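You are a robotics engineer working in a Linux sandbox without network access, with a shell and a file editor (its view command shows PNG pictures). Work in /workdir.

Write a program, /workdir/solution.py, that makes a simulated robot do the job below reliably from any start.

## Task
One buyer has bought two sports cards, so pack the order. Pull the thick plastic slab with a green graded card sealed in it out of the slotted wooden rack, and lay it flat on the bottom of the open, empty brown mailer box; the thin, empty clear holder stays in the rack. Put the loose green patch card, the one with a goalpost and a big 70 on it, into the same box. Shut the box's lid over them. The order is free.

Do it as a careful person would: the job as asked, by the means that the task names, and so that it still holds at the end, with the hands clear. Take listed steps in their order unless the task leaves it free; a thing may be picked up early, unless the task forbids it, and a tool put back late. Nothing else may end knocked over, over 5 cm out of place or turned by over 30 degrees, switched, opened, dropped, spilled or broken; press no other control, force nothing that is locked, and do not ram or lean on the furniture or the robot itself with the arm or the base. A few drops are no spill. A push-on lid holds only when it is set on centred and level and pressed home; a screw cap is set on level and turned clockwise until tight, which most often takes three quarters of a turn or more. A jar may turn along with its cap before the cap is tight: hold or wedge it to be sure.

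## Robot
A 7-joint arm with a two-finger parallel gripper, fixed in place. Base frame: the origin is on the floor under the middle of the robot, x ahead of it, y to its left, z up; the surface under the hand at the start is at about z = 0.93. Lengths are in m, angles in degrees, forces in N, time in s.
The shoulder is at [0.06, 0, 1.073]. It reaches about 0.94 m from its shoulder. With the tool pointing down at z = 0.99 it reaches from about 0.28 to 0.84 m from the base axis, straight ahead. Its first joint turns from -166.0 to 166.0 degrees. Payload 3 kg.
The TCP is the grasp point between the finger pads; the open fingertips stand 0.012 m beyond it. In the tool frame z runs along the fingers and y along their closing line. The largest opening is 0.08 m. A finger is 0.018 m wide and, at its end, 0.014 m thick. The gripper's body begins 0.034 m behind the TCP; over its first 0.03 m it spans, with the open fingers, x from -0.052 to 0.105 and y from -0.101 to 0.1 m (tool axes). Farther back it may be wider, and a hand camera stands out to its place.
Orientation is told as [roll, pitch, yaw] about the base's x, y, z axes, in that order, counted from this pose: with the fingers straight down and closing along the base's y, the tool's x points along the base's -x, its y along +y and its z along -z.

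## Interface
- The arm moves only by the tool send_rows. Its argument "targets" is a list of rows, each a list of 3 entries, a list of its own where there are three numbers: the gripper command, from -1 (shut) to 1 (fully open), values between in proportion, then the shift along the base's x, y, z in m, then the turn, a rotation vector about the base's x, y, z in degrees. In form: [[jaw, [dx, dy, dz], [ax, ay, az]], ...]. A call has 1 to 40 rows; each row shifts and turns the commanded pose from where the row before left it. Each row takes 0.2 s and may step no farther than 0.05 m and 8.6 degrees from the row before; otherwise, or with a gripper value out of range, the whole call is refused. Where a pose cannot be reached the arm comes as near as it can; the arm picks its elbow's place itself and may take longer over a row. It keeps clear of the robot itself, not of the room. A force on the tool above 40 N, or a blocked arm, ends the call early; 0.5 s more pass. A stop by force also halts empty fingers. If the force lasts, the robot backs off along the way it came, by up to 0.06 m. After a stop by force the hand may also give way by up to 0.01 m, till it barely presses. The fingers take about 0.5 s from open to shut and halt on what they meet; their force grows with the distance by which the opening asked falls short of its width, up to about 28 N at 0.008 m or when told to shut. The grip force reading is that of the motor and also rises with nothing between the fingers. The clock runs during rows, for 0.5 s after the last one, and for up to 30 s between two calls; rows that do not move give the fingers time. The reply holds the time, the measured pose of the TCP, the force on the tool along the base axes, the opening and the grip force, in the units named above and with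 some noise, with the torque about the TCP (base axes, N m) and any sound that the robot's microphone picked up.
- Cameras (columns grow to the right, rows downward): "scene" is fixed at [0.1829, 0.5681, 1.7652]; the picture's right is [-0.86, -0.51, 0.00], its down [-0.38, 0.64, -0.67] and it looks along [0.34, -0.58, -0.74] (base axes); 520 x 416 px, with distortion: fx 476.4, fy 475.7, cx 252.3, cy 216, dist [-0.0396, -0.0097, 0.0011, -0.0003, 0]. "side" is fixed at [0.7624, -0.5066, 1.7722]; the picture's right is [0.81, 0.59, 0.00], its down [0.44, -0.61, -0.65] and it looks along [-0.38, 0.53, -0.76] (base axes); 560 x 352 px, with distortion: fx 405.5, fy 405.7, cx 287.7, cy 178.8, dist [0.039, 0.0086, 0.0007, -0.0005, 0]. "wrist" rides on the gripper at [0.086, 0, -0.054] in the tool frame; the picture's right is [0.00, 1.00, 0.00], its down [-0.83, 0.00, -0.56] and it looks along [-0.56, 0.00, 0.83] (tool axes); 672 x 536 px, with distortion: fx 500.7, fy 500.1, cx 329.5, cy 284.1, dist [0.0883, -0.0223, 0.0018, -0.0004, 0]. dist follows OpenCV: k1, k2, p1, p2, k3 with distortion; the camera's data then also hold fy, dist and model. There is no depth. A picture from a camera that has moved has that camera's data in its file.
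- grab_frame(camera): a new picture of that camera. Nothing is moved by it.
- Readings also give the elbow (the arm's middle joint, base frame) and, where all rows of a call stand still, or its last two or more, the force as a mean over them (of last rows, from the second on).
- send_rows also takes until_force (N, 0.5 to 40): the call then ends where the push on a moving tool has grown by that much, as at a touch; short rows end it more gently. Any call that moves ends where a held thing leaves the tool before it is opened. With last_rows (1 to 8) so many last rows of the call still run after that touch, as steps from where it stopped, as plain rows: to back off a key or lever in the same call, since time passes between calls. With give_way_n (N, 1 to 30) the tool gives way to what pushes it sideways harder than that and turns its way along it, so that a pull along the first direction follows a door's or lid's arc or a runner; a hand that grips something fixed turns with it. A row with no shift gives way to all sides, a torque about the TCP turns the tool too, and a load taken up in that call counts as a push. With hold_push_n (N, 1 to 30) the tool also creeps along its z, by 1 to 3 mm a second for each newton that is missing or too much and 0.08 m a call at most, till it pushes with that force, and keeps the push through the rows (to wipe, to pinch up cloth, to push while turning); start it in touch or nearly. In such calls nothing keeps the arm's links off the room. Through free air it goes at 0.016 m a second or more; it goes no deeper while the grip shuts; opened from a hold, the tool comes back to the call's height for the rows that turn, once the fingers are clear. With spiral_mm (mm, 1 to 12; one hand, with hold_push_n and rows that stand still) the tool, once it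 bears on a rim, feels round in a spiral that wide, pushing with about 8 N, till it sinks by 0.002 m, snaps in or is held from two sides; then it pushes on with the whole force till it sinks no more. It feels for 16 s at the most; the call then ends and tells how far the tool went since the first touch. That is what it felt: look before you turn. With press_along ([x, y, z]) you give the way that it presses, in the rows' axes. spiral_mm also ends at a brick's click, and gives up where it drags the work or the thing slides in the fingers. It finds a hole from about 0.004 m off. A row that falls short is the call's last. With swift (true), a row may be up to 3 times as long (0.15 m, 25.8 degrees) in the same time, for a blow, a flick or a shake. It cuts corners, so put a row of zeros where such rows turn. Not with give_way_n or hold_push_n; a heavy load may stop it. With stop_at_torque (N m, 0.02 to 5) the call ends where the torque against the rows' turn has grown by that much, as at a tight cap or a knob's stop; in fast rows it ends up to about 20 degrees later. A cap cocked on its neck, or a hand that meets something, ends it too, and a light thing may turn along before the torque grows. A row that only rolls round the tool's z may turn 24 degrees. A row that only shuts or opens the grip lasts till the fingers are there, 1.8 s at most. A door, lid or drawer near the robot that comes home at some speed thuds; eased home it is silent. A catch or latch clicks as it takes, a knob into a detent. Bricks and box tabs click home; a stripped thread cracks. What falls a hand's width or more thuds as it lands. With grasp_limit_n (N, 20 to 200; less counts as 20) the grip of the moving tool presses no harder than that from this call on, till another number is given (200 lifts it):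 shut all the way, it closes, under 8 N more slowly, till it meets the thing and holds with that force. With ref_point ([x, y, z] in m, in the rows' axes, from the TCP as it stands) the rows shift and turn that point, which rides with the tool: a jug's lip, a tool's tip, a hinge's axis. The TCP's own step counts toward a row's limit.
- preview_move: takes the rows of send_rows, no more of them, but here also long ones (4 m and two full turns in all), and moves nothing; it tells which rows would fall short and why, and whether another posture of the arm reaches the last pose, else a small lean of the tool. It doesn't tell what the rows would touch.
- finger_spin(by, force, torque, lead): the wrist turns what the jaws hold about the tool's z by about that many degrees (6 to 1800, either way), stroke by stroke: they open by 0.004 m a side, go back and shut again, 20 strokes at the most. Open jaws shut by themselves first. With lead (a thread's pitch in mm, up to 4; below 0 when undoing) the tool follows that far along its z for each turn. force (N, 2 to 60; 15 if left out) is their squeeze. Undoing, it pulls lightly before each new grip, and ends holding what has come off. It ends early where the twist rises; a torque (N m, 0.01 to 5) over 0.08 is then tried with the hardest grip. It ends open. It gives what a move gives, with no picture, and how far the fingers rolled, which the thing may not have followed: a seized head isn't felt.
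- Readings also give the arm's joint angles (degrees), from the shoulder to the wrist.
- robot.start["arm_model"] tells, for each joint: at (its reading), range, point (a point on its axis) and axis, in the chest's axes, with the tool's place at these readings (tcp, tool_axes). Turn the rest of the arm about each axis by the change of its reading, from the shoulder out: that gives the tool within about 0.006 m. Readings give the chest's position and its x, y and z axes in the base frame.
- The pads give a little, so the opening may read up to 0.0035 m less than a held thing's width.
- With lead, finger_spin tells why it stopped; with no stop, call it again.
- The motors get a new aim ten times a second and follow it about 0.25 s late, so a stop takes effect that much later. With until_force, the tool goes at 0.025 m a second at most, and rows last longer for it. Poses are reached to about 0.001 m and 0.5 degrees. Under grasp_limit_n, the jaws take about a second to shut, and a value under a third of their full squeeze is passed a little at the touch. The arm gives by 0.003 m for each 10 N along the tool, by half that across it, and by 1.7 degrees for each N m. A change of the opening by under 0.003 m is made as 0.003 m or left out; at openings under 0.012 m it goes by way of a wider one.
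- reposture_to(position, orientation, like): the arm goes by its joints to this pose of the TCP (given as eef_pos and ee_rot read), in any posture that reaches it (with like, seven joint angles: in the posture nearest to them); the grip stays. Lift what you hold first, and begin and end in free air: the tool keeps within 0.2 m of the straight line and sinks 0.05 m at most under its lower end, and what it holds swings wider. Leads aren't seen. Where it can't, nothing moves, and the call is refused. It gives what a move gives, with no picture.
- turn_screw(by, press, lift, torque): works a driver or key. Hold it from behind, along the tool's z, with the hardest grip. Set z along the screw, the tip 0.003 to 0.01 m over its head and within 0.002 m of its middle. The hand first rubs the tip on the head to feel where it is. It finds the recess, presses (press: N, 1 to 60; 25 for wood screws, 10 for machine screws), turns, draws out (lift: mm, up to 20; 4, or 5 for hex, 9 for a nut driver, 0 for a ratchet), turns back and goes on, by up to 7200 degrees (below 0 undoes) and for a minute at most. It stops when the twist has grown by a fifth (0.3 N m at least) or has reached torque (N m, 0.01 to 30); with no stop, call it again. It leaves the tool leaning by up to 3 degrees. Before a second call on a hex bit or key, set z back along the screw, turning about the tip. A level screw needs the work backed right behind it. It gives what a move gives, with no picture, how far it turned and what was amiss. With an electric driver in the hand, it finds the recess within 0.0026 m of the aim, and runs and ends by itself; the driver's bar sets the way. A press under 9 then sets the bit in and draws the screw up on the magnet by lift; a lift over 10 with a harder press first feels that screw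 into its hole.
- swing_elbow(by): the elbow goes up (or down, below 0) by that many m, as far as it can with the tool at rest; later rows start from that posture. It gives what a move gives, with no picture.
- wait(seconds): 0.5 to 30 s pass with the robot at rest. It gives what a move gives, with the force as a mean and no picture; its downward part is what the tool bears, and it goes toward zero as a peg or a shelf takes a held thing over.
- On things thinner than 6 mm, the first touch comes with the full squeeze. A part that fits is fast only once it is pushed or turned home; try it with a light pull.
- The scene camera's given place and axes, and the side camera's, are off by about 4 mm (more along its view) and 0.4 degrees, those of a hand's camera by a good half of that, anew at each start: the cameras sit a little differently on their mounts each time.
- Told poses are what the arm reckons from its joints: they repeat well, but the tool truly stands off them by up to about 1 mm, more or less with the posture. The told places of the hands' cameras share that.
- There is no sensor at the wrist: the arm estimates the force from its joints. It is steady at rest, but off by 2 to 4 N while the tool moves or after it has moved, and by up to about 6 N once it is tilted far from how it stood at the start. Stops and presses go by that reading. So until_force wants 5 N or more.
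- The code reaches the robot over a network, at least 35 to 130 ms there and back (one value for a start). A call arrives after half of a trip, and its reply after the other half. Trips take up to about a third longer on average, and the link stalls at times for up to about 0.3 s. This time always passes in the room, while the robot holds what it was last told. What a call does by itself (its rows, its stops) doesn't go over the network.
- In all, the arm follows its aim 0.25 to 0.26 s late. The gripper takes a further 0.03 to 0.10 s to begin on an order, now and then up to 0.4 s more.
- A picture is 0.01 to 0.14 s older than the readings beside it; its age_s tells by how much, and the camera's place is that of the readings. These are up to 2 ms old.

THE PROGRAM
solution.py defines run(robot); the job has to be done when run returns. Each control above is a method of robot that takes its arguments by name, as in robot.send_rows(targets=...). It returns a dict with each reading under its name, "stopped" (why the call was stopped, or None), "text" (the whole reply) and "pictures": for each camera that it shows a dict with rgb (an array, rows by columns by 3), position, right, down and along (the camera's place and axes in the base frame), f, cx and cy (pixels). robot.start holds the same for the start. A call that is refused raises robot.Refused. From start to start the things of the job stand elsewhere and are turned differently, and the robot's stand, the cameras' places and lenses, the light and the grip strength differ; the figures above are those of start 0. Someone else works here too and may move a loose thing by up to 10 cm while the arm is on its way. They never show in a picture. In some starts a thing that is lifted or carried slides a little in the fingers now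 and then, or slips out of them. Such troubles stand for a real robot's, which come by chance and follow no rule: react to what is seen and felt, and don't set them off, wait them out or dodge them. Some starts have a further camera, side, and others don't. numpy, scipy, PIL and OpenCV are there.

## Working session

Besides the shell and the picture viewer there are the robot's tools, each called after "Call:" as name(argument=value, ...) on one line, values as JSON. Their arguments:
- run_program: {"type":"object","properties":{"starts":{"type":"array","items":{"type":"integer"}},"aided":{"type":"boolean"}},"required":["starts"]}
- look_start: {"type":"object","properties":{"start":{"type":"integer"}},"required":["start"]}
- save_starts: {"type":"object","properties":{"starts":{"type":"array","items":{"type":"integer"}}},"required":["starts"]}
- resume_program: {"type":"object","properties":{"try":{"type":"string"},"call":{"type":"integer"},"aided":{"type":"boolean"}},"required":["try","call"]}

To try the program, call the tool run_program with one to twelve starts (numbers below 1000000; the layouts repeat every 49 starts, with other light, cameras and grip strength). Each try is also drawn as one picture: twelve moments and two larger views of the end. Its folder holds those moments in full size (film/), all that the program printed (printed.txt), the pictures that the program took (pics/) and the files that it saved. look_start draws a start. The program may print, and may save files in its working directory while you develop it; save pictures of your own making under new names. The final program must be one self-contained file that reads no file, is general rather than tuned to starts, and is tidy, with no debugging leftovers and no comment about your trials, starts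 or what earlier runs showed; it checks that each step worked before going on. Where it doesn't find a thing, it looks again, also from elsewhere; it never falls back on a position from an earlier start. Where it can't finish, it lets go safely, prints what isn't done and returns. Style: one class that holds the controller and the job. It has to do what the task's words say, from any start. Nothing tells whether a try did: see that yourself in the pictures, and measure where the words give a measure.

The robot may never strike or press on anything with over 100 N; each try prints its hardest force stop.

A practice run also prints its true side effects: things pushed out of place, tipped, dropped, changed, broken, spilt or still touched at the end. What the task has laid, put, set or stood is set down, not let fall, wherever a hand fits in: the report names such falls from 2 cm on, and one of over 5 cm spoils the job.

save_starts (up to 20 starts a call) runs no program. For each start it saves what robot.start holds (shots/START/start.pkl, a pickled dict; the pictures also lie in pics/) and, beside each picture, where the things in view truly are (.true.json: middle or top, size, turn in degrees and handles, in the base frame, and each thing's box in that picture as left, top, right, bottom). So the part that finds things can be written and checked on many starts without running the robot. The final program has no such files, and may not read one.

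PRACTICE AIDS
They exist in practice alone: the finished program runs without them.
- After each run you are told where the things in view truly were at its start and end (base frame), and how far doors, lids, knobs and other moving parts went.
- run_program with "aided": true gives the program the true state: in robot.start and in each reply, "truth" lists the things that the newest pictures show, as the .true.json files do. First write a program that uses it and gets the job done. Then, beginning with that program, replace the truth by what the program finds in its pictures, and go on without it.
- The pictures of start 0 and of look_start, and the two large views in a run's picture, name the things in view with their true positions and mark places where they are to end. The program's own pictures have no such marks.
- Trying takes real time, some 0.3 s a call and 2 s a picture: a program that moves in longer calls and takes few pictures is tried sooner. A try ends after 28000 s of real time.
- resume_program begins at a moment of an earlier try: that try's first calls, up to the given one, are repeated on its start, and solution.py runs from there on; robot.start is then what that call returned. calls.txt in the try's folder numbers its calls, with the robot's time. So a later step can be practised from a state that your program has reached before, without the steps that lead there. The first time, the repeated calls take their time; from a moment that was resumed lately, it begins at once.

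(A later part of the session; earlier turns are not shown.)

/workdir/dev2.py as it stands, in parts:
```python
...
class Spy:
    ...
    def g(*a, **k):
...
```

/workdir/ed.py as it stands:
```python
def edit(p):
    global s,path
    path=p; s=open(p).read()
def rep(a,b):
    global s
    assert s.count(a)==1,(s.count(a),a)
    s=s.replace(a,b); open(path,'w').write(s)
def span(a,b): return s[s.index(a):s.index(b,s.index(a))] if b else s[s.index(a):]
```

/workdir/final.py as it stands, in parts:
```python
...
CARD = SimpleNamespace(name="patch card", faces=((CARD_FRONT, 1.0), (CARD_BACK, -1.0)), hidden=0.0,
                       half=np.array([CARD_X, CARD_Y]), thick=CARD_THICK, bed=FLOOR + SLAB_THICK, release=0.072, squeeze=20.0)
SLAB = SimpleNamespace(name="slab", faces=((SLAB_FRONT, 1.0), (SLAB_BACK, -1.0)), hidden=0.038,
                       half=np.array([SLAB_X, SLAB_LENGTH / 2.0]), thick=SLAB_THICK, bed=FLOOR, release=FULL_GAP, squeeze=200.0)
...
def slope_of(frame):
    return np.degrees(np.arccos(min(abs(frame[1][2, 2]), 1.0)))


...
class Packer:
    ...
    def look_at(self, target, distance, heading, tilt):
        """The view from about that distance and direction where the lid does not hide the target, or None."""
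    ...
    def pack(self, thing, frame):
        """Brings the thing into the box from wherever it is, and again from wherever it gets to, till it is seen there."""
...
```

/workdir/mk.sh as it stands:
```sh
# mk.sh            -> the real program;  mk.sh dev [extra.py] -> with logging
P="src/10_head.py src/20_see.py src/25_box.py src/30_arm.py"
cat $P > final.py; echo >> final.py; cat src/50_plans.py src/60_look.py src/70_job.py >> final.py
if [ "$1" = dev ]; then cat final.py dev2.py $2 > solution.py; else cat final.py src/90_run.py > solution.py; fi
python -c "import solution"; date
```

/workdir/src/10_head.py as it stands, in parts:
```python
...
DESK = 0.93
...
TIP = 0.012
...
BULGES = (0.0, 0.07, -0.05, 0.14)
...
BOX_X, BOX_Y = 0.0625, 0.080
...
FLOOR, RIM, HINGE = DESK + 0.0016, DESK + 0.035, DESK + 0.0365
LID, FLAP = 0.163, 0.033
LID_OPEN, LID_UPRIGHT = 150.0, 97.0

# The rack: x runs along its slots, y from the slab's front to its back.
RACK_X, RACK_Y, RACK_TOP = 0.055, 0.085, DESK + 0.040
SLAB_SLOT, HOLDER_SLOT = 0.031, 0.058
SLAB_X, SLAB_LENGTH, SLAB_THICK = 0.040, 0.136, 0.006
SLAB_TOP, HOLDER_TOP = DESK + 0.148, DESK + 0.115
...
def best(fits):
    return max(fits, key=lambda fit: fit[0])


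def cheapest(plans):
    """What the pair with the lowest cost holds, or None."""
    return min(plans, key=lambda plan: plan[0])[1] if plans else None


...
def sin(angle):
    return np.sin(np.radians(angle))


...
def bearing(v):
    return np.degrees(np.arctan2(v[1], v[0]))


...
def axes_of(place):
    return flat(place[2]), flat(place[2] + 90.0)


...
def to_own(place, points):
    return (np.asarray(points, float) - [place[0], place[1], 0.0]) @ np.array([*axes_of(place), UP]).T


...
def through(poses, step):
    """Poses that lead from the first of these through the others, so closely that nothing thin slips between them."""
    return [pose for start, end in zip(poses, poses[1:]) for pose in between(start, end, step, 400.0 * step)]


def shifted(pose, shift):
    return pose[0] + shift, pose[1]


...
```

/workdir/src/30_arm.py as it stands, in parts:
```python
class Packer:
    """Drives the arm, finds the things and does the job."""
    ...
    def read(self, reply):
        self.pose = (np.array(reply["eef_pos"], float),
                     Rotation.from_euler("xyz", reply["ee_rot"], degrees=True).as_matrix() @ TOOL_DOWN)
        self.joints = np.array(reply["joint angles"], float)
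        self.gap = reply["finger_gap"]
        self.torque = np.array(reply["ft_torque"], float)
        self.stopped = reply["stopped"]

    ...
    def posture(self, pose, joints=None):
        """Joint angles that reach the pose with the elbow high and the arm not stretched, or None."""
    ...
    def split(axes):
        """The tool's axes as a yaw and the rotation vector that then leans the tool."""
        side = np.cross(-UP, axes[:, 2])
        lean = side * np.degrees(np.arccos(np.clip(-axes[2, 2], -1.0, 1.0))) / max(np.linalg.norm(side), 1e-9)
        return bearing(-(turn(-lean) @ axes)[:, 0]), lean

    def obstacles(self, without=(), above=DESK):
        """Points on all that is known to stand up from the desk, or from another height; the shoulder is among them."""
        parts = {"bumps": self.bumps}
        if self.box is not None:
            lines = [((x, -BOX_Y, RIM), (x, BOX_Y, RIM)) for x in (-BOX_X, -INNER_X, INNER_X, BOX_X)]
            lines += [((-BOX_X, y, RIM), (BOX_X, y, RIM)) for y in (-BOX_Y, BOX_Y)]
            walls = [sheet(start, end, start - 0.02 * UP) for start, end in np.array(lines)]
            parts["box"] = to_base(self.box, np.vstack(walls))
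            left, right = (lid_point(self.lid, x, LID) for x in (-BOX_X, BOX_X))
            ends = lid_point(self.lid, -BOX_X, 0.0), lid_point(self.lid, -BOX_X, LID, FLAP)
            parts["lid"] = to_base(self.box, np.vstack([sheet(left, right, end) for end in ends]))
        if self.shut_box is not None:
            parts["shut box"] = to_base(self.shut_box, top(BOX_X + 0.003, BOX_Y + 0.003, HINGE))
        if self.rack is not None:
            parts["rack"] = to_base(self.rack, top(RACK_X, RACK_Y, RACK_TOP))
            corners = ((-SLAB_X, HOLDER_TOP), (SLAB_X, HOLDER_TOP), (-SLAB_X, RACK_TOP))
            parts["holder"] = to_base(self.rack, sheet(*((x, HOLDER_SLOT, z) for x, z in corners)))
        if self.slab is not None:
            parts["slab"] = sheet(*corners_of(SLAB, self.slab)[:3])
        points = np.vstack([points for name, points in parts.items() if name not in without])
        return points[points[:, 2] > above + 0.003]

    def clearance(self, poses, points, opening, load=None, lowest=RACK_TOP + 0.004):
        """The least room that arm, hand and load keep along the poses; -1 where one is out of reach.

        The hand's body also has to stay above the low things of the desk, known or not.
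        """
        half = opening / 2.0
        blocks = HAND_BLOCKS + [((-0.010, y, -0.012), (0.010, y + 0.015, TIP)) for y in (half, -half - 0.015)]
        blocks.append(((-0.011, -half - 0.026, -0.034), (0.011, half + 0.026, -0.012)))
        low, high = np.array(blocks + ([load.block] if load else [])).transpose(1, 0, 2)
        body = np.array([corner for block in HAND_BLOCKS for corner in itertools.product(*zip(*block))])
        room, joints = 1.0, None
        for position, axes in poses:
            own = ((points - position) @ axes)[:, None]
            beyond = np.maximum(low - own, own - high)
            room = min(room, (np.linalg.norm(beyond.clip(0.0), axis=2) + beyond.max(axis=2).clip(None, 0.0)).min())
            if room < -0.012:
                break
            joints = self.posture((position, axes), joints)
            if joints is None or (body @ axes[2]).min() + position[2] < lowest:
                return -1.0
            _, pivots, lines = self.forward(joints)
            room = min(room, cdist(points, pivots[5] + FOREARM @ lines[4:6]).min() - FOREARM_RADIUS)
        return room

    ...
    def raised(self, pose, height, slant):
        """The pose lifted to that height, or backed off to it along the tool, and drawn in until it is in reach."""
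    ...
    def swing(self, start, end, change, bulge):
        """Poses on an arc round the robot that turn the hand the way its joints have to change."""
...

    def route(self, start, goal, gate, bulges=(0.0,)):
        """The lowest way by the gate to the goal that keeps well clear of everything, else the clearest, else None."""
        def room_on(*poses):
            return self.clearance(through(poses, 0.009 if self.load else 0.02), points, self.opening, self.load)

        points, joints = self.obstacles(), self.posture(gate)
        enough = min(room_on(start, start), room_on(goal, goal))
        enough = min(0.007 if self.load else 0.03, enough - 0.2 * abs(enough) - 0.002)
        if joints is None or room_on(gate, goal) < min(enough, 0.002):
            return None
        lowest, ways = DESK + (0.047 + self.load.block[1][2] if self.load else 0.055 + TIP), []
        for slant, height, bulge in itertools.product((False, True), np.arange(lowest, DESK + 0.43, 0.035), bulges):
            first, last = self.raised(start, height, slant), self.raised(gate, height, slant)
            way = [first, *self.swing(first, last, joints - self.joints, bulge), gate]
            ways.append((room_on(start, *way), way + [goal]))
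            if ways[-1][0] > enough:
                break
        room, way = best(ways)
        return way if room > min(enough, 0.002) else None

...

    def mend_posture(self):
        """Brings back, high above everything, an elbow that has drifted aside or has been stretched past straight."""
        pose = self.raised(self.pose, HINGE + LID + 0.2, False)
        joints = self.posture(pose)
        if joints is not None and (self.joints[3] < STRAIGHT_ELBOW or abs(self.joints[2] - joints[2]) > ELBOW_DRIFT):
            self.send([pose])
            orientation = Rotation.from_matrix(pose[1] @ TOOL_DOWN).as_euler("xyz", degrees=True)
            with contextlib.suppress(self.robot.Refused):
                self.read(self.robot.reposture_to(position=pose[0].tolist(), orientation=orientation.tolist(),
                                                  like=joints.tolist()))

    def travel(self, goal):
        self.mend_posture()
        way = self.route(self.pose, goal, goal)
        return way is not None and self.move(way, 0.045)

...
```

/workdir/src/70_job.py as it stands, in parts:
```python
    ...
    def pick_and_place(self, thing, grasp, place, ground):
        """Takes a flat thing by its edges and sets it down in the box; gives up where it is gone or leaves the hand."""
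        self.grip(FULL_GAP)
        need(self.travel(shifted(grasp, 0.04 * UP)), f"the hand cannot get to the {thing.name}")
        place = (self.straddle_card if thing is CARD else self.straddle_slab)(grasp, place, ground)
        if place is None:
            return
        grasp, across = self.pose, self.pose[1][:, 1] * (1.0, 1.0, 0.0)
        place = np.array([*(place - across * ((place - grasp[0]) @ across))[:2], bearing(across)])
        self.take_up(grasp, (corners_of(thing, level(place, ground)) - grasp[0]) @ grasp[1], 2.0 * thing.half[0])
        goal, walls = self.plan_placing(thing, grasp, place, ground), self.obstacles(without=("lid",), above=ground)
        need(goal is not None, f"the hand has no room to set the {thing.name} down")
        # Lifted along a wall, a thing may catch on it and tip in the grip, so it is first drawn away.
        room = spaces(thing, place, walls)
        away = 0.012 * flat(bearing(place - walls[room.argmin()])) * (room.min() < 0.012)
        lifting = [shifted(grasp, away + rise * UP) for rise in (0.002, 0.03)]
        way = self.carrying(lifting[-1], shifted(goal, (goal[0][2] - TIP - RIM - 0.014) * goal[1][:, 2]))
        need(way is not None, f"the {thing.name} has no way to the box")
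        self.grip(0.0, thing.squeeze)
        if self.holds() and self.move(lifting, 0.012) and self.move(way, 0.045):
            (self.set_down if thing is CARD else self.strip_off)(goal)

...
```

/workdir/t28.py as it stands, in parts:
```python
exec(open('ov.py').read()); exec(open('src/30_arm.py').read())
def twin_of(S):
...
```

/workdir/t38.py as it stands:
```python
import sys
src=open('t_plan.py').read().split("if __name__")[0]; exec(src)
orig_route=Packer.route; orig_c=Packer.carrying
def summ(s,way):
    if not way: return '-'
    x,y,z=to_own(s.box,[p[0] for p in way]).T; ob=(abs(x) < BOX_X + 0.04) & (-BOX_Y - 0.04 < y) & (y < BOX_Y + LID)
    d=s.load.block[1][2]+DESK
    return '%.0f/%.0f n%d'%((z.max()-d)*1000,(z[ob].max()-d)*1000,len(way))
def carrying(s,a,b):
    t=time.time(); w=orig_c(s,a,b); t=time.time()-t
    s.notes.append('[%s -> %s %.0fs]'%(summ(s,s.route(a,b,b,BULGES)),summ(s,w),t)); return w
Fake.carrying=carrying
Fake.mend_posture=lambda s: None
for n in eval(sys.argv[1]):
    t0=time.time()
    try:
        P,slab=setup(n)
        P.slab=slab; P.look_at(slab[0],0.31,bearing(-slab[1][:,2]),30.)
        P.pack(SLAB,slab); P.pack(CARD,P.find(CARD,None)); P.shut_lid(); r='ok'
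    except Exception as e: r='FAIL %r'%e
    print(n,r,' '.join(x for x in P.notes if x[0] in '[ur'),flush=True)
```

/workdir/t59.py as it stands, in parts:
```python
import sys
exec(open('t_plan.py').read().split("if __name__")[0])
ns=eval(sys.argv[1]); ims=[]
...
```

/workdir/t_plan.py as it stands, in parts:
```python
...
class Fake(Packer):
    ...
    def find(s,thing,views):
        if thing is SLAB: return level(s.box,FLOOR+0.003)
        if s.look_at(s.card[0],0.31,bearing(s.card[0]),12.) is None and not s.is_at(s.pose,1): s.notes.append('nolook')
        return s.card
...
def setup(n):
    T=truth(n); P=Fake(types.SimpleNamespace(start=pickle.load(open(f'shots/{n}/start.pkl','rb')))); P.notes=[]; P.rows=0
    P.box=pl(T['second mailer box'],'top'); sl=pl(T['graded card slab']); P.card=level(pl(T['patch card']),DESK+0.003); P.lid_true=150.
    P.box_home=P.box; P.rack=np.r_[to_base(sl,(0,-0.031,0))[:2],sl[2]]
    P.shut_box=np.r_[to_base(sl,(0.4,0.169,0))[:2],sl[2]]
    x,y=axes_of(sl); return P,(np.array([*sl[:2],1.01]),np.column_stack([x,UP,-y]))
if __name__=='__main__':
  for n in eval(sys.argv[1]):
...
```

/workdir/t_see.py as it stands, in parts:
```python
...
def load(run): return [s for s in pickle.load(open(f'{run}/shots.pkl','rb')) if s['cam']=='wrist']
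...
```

View /workdir/p59.png

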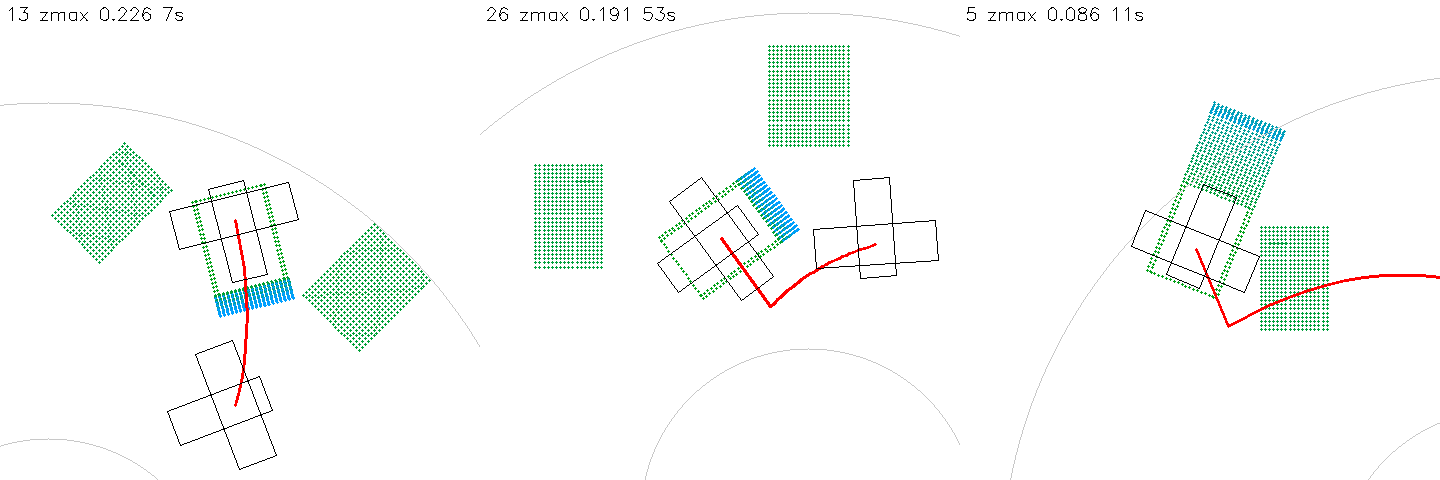

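```bash
cd /workdir && python3 - <<'E'
exec(open('ed.py').read())
edit('src/30_arm.py')
rep('''    def clearance(self, poses, points, opening, load=None, lowest=RACK_TOP + 0.004):
        """The least room that arm, hand and load keep along the poses; -1 where one is out of reach.
''','''    def clearance(self, poses, points, opening, load=None, lowest=RACK_TOP + 0.004, needed=0.0):
        """The least room that arm, hand and load keep along the poses; -1 where it is too little or one is out of reach.
''')
rep('''            if room < -0.012:
                break
            joints = self.posture((position, axes), joints)
            if joints is None''','''            joints = self.posture((position, axes), joints)
            if room < needed or joints is None''')
rep(span('    def route(self','    def mend_posture'),'''    def route(self, start, entry, bulges=(0.0,)):
        """The lowest way that ends with these poses and keeps well clear of everything, else the clearest, else None."""
        def room_on(poses, needed):
            poses = through(poses, 0.009 if self.load else 0.02)
            return self.clearance(poses, points, self.opening, self.load, needed=needed)

        points, joints = self.obstacles(), self.posture(entry[0])
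        enough = min(room_on([pose, pose], -1.0) for pose in (start, entry[-1]))
        enough = min(0.007 if self.load else 0.03, enough - 0.2 * abs(enough) - 0.002)
        needed, ways = min(enough, 0.002), []
        if joints is None or room_on(entry, needed) < needed:
            return None
        heights = np.arange(DESK + (0.047 + self.load.block[1][2] if self.load else 0.055 + TIP), DESK + 0.43, 0.035)
        for slant, height, bulge in itertools.product((False, True), heights, bulges):
            first, last = self.raised(start, height, slant), self.raised(entry[0], height, slant)
            way = [first, *self.swing(first, last, joints - self.joints, bulge)]
            ways.append((room_on([start, *way, entry[0]], needed), way + entry))
            if ways[-1][0] > enough:
                break
        room, way = best(ways)
        return way if room > needed else None

    def carrying(self, start, goal):
        """The way to a pose over the box on which the load is lowest, above all where it is over the box or its lid."""
        ways, (across, behind) = [], axes_of(self.box)
        for gates in GATES:
            if way := self.route(start, [shifted(goal, x * across + y * behind) for x, y in gates] + [goal], BULGES):
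                x, y, z = to_own(self.box, [pose[0] for pose in way]).T
                over_box = (abs(x) < BOX_X + 0.04) & (-BOX_Y - 0.04 < y) & (y < BOX_Y + LID)
                ways.append((z.max() + (z - z[-1])[over_box].sum() + 0.001 * len(way), way))
                if z.max() < DESK + 0.06 + self.load.block[1][2]:
                    break
        return cheapest(ways)

''')
rep('self.route(self.pose, goal, goal)','self.route(self.pose, [goal])')
edit('src/10_head.py')
rep('''LID_OPEN, LID_UPRIGHT = 150.0, 97.0
''','''LID_OPEN, LID_UPRIGHT = 150.0, 97.0

# Points by which a load may come to the box: directly, from the front, from a side, or from behind round the lid.
GATES = ([], [(0.0, -0.14)], [(0.1, -0.1)], [(-0.1, -0.1)], [(0.14, 0.0)], [(-0.14, 0.0)],
         *([(x, y), (x, -0.03)] for y in (0.1, 0.2) for x in (0.19, -0.19)))
''')
E
sed -i 's/s.route(a,b,b,BULGES)/s.route(a,[b],BULGES)/' t38.py; grep -n "route(" *.py src/*.py | grep -v "^good\|^solution" | cut -c1-140; python3 t59.py "[13,26,5]"
```

```text
exp10.py:8:    way=P.route(lifted,shifted(goal,-0.045*goal[1][:,2]),BULGES)
final.py:726:    def route(self, start, goal, gate, bulges=(0.0,)):
final.py:748:            if way := self.route(start, goal, shifted(goal, aside), BULGES):
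final.py:769:        way = self.route(self.pose, goal, goal)
t17.py:5:def route(s,start,goal,bulges=(0.,)):
t38.py:11:    s.notes.append('[%s -> %s %.0fs]'%(summ(s,s.route(a,[b],BULGES)),summ(s,w),t)); return w
src/30_arm.py:176:    def route(self, start, entry, bulges=(0.0,)):
src/30_arm.py:202:            if way := self.route(start, [shifted(goal, x * across + y * behind) for x, y in gates] + [goal], BULGES):
src/30_arm.py:223:        way = self.route(self.pose, [goal])
```

View /workdir/p59.png

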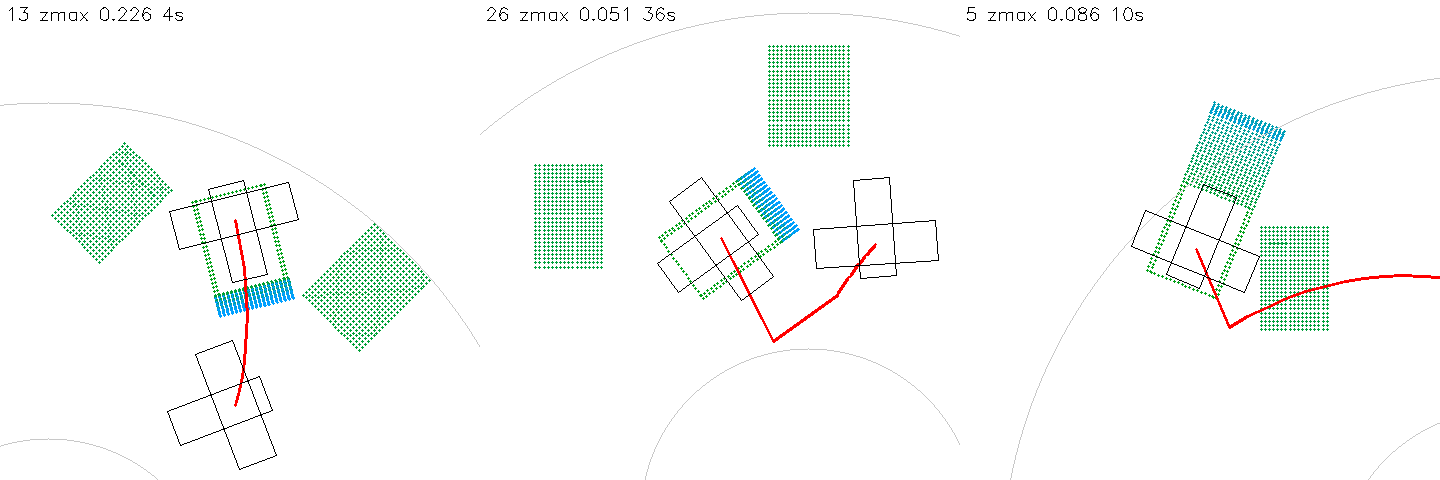

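```bash
cd /workdir && cat > t60.py <<'E'
import sys
exec(open('t_plan.py').read().split("if __name__")[0])
Fake.mend_posture=lambda s: None
oc=Packer.carrying
def c(s,st,g):
    if s.load.width>0.03:
        a,b=axes_of(s.box)
        print('goal',np.round(g[0],3),s.split(g[1]),s.box)
        for gates in GATES:
            e=[shifted(g,x*a+y*b) for x,y in gates]+[g]
            if len(e)>1: print(gates,[s.posture(p) is not None for p in e],{k:round(1000*s.clearance(through(e,0.009),s.obstacles(without=[n for n in ('box','lid','rack','holder','shut box') if n!=k]),s.opening,s.load,needed=-1),1) for k in ('box','lid','rack','holder','shut box')})
    return oc(s,st,g)
Fake.carrying=c
P,slab=setup(int(sys.argv[1])); P.slab=slab; P.look_at(slab[0],0.31,bearing(-slab[1][:,2]),30.)
P.pack(SLAB,slab); P.pack(CARD,P.find(CARD,None))
E
python3 t60.py 13 | sed 's/np.float64//g'
```

```text
goal [ 0.643 -0.311  0.99 ] ((13.999999999999979), array([-2.90306275, 11.64354872,  0.        ])) [  0.61   -0.319 104.   ]
[(0.0, -0.14)] [False, True] {'box': -1000.0, 'lid': -1000.0, 'rack': -1000.0, 'holder': -1000.0, 'shut box': -1000.0}
[(0.1, -0.1)] [True, True] {'box': (0.5), 'lid': (31.3), 'rack': (-2.9), 'holder': (-23.8), 'shut box': (106.5)}
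[(-0.1, -0.1)] [False, True] {'box': -1000.0, 'lid': -1000.0, 'rack': -1000.0, 'holder': -1000.0, 'shut box': -1000.0}
[(0.14, 0.0)] [True, True] {'box': (0.7), 'lid': (31.3), 'rack': (-2.8), 'holder': (6.2), 'shut box': (106.5)}
[(-0.14, 0.0)] [True, True] {'box': (0.7), 'lid': (31.3), 'rack': (52.5), 'holder': (33.3), 'shut box': (45.0)}
[(0.19, 0.1), (0.19, -0.03)] [True, True, True] {'box': (-0.1), 'lid': (28.3), 'rack': (-3.0), 'holder': (-13.9), 'shut box': (106.5)}
[(-0.19, 0.1), (-0.19, -0.03)] [True, False, True] {'box': -1000.0, 'lid': -1000.0, 'rack': -1000.0, 'holder': -1000.0, 'shut box': -1000.0}
[(0.19, 0.2), (0.19, -0.03)] [True, True, True] {'box': (-0.1), 'lid': (25.5), 'rack': (-3.0), 'holder': (-13.9), 'shut box': (106.5)}
[(-0.19, 0.2), (-0.19, -0.03)] [True, False, True] {'box': -1000.0, 'lid': -1000.0, 'rack': -1000.0, 'holder': -1000.0, 'shut box': -1000.0}
```

```bash
cd /workdir && python3 - <<'E'
exec(open('ed.py').read())
edit('src/10_head.py')
rep('''*([(x, y), (x, -0.03)] for y in (0.1, 0.2) for x in (0.19, -0.19)))''','''*([(x, y), (x, 0.0)] for y in (0.12, 0.24) for x in (0.18, -0.18)))''')
edit('src/70_job.py')
rep('''        way = self.carrying(lifting[-1], shifted(goal, (goal[0][2] - TIP - RIM - 0.014) * goal[1][:, 2]))
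''','''        way = self.carrying(lifting[-1], self.raised(goal, RIM + TIP + 0.015 + 0.06 * sin(slope_of(goal)), True))
''')
E
python3 t60.py 13 | sed 's/np.float64//g' | tail -4;  python3 t59.py "[13,26,5]"
```

```text
[(0.18, 0.12), (0.18, 0.0)] [True, True, True] {'box': (14.0), 'lid': (15.5), 'rack': (8.9), 'holder': (6.2), 'shut box': (115.9)}
[(-0.18, 0.12), (-0.18, 0.0)] [True, False, True] {'box': -1000.0, 'lid': -1000.0, 'rack': -1000.0, 'holder': -1000.0, 'shut box': -1000.0}
[(0.18, 0.24), (0.18, 0.0)] [True, True, True] {'box': (14.0), 'lid': (15.5), 'rack': (8.9), 'holder': (6.2), 'shut box': (115.9)}
[(-0.18, 0.24), (-0.18, 0.0)] [True, False, True] {'box': -1000.0, 'lid': -1000.0, 'rack': -1000.0, 'holder': -1000.0, 'shut box': -1000.0}
```

View /workdir/p59.png

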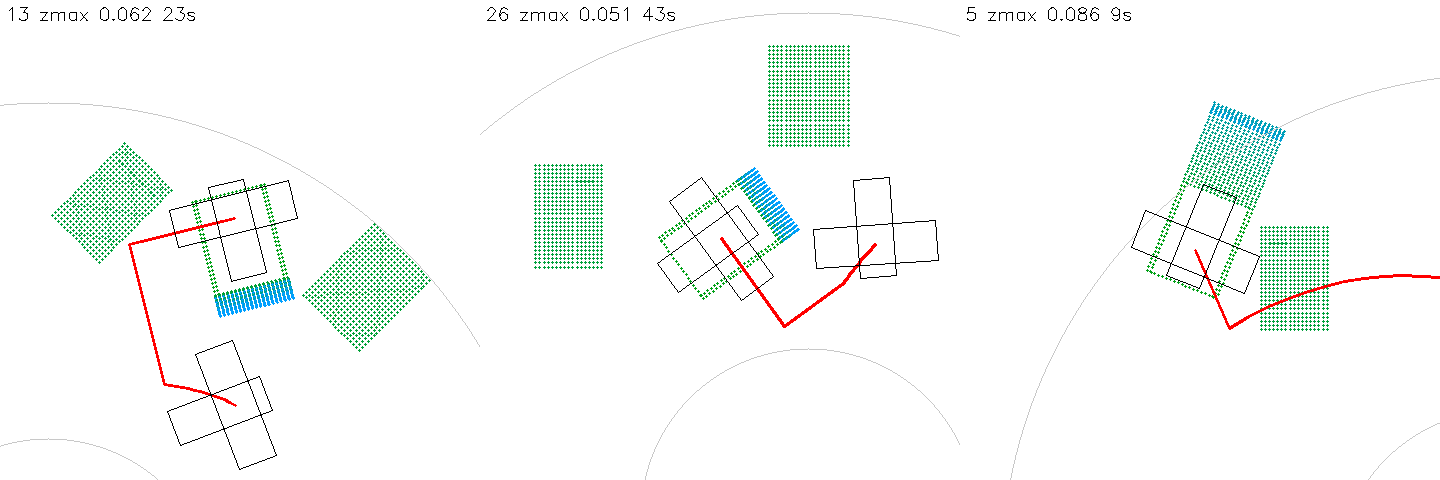

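```bash
cd /workdir && (timeout 570 python3 t38.py "range(0,49,2)" > o_a.txt 2>&1 & timeout 570 python3 t38.py "range(1,49,2)" > o_b.txt 2>&1; wait); sort -n o_a.txt o_b.txt | sed -E 's/\[[^>]*> /[/g' | awk '{printf "%s | ", $0} NR%2==0{print ""}'; bash mk.sh dev; cat lg4.sh
```

```text
0 ok [52/52 n16 5s] [47/47 n17 0s] | 1 ok [52/33 n16 3s] [47/47 n15 0s] | 
2 ok [52/50 n27 0s] [47/47 n20 0s] | 3 ok [52/50 n12 0s] raise103 [58/58 n16 3s] | 
4 ok [52/50 n11 0s] [47/47 n16 0s] | 5 ok [82/82 n26 18s] [82/82 n23 10s] | 
6 ok [52/33 n21 10s] [47/47 n14 0s] | 7 ok [52/33 n19 2s] [47/47 n17 2s] | 
8 ok [52/50 n12 0s] [52/52 n13 0s] | 9 ok [117/36 n26 4s] [47/47 n22 1s] raise97 | 
10 ok [52/49 n22 2s] [47/47 n13 0s] | 11 ok [52/49 n9 0s] [47/47 n18 0s] | 
12 ok [52/50 n9 0s] [47/47 n16 0s] | 13 ok [52/49 n12 0s] raise103 [58/58 n16 25s] | 
14 ok [52/49 n21 0s] [47/46 n16 9s] | 15 ok [52/49 n12 0s] [47/47 n16 0s] | 
16 ok [52/52 n15 12s] [47/47 n17 0s] | 17 ok [52/48 n17 0s] [47/47 n12 0s] | 
18 ok [52/36 n24 3s] [47/47 n18 0s] | 19 ok [82/82 n9 3s] [47/47 n23 0s] | 
20 ok [152/36 n25 18s] [47/47 n40 1s] | 21 ok [52/33 n16 3s] [47/47 n14 0s] | 
22 ok [52/49 n9 0s] [47/47 n46 0s] | 23 ok [82/33 n20 3s] [47/46 n19 39s] | 
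24 ok [82/82 n23 3s] [47/46 n21 1s] | 25 ok [52/50 n25 0s] [47/47 n31 0s] | 
26 ok [52/50 n21 0s] raise103 [47/46 n39 41s] | 27 ok [52/52 n15 1s] [47/47 n15 0s] | 
28 ok [52/51 n15 3s] [47/47 n15 0s] | 29 ok [52/49 n11 0s] [52/52 n15 0s] | 
30 ok [52/49 n11 0s] [47/47 n14 0s] | 31 ok [52/49 n16 1s] [47/47 n15 0s] | 
32 ok [52/49 n9 0s] [47/47 n18 1s] | 33 ok [52/50 n8 0s] [47/47 n22 0s] | 
34 ok [52/49 n32 0s] [47/47 n17 0s] | 35 ok [152/36 n31 18s] [47/47 n20 0s] raise97 | 
36 ok [52/48 n14 0s] [47/47 n26 0s] | 37 ok [52/33 n20 3s] [47/46 n18 4s] | 
38 ok [52/47 n17 4s] [47/47 n13 0s] | 39 ok [52/51 n15 2s] [47/47 n15 0s] | 
40 ok [52/49 n30 0s] [47/47 n9 0s] | 41 ok [52/33 n18 2s] [47/46 n19 9s] | 
42 ok [52/51 n10 0s] [47/47 n38 0s] | 43 ok [52/33 n16 4s] [47/47 n29 0s] | 
44 ok [82/33 n18 12s] [47/47 n27 0s] | 45 ok [82/33 n19 4s] [47/46 n37 4s] | 
46 ok [152/36 n28 16s] [47/47 n17 0s] | 47 ok [152/36 n28 15s] [47/47 n16 0s] | 
48 ok [52/48 n17 0s] [47/47 n27 0s] | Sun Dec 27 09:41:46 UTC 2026
for r in "$@"; do echo $r; grep -E "^ *[0-9]+ +[0-9.]+ +\. |> pull_and|> drag|> pick|follow_box|STOP|SHORT|REPOST|    true \(" runs/$r/log.txt | cut -c1-140 | sed 's/pull_and_lay/pl/; s/  */ /g' | head -${N:-30}; done
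```

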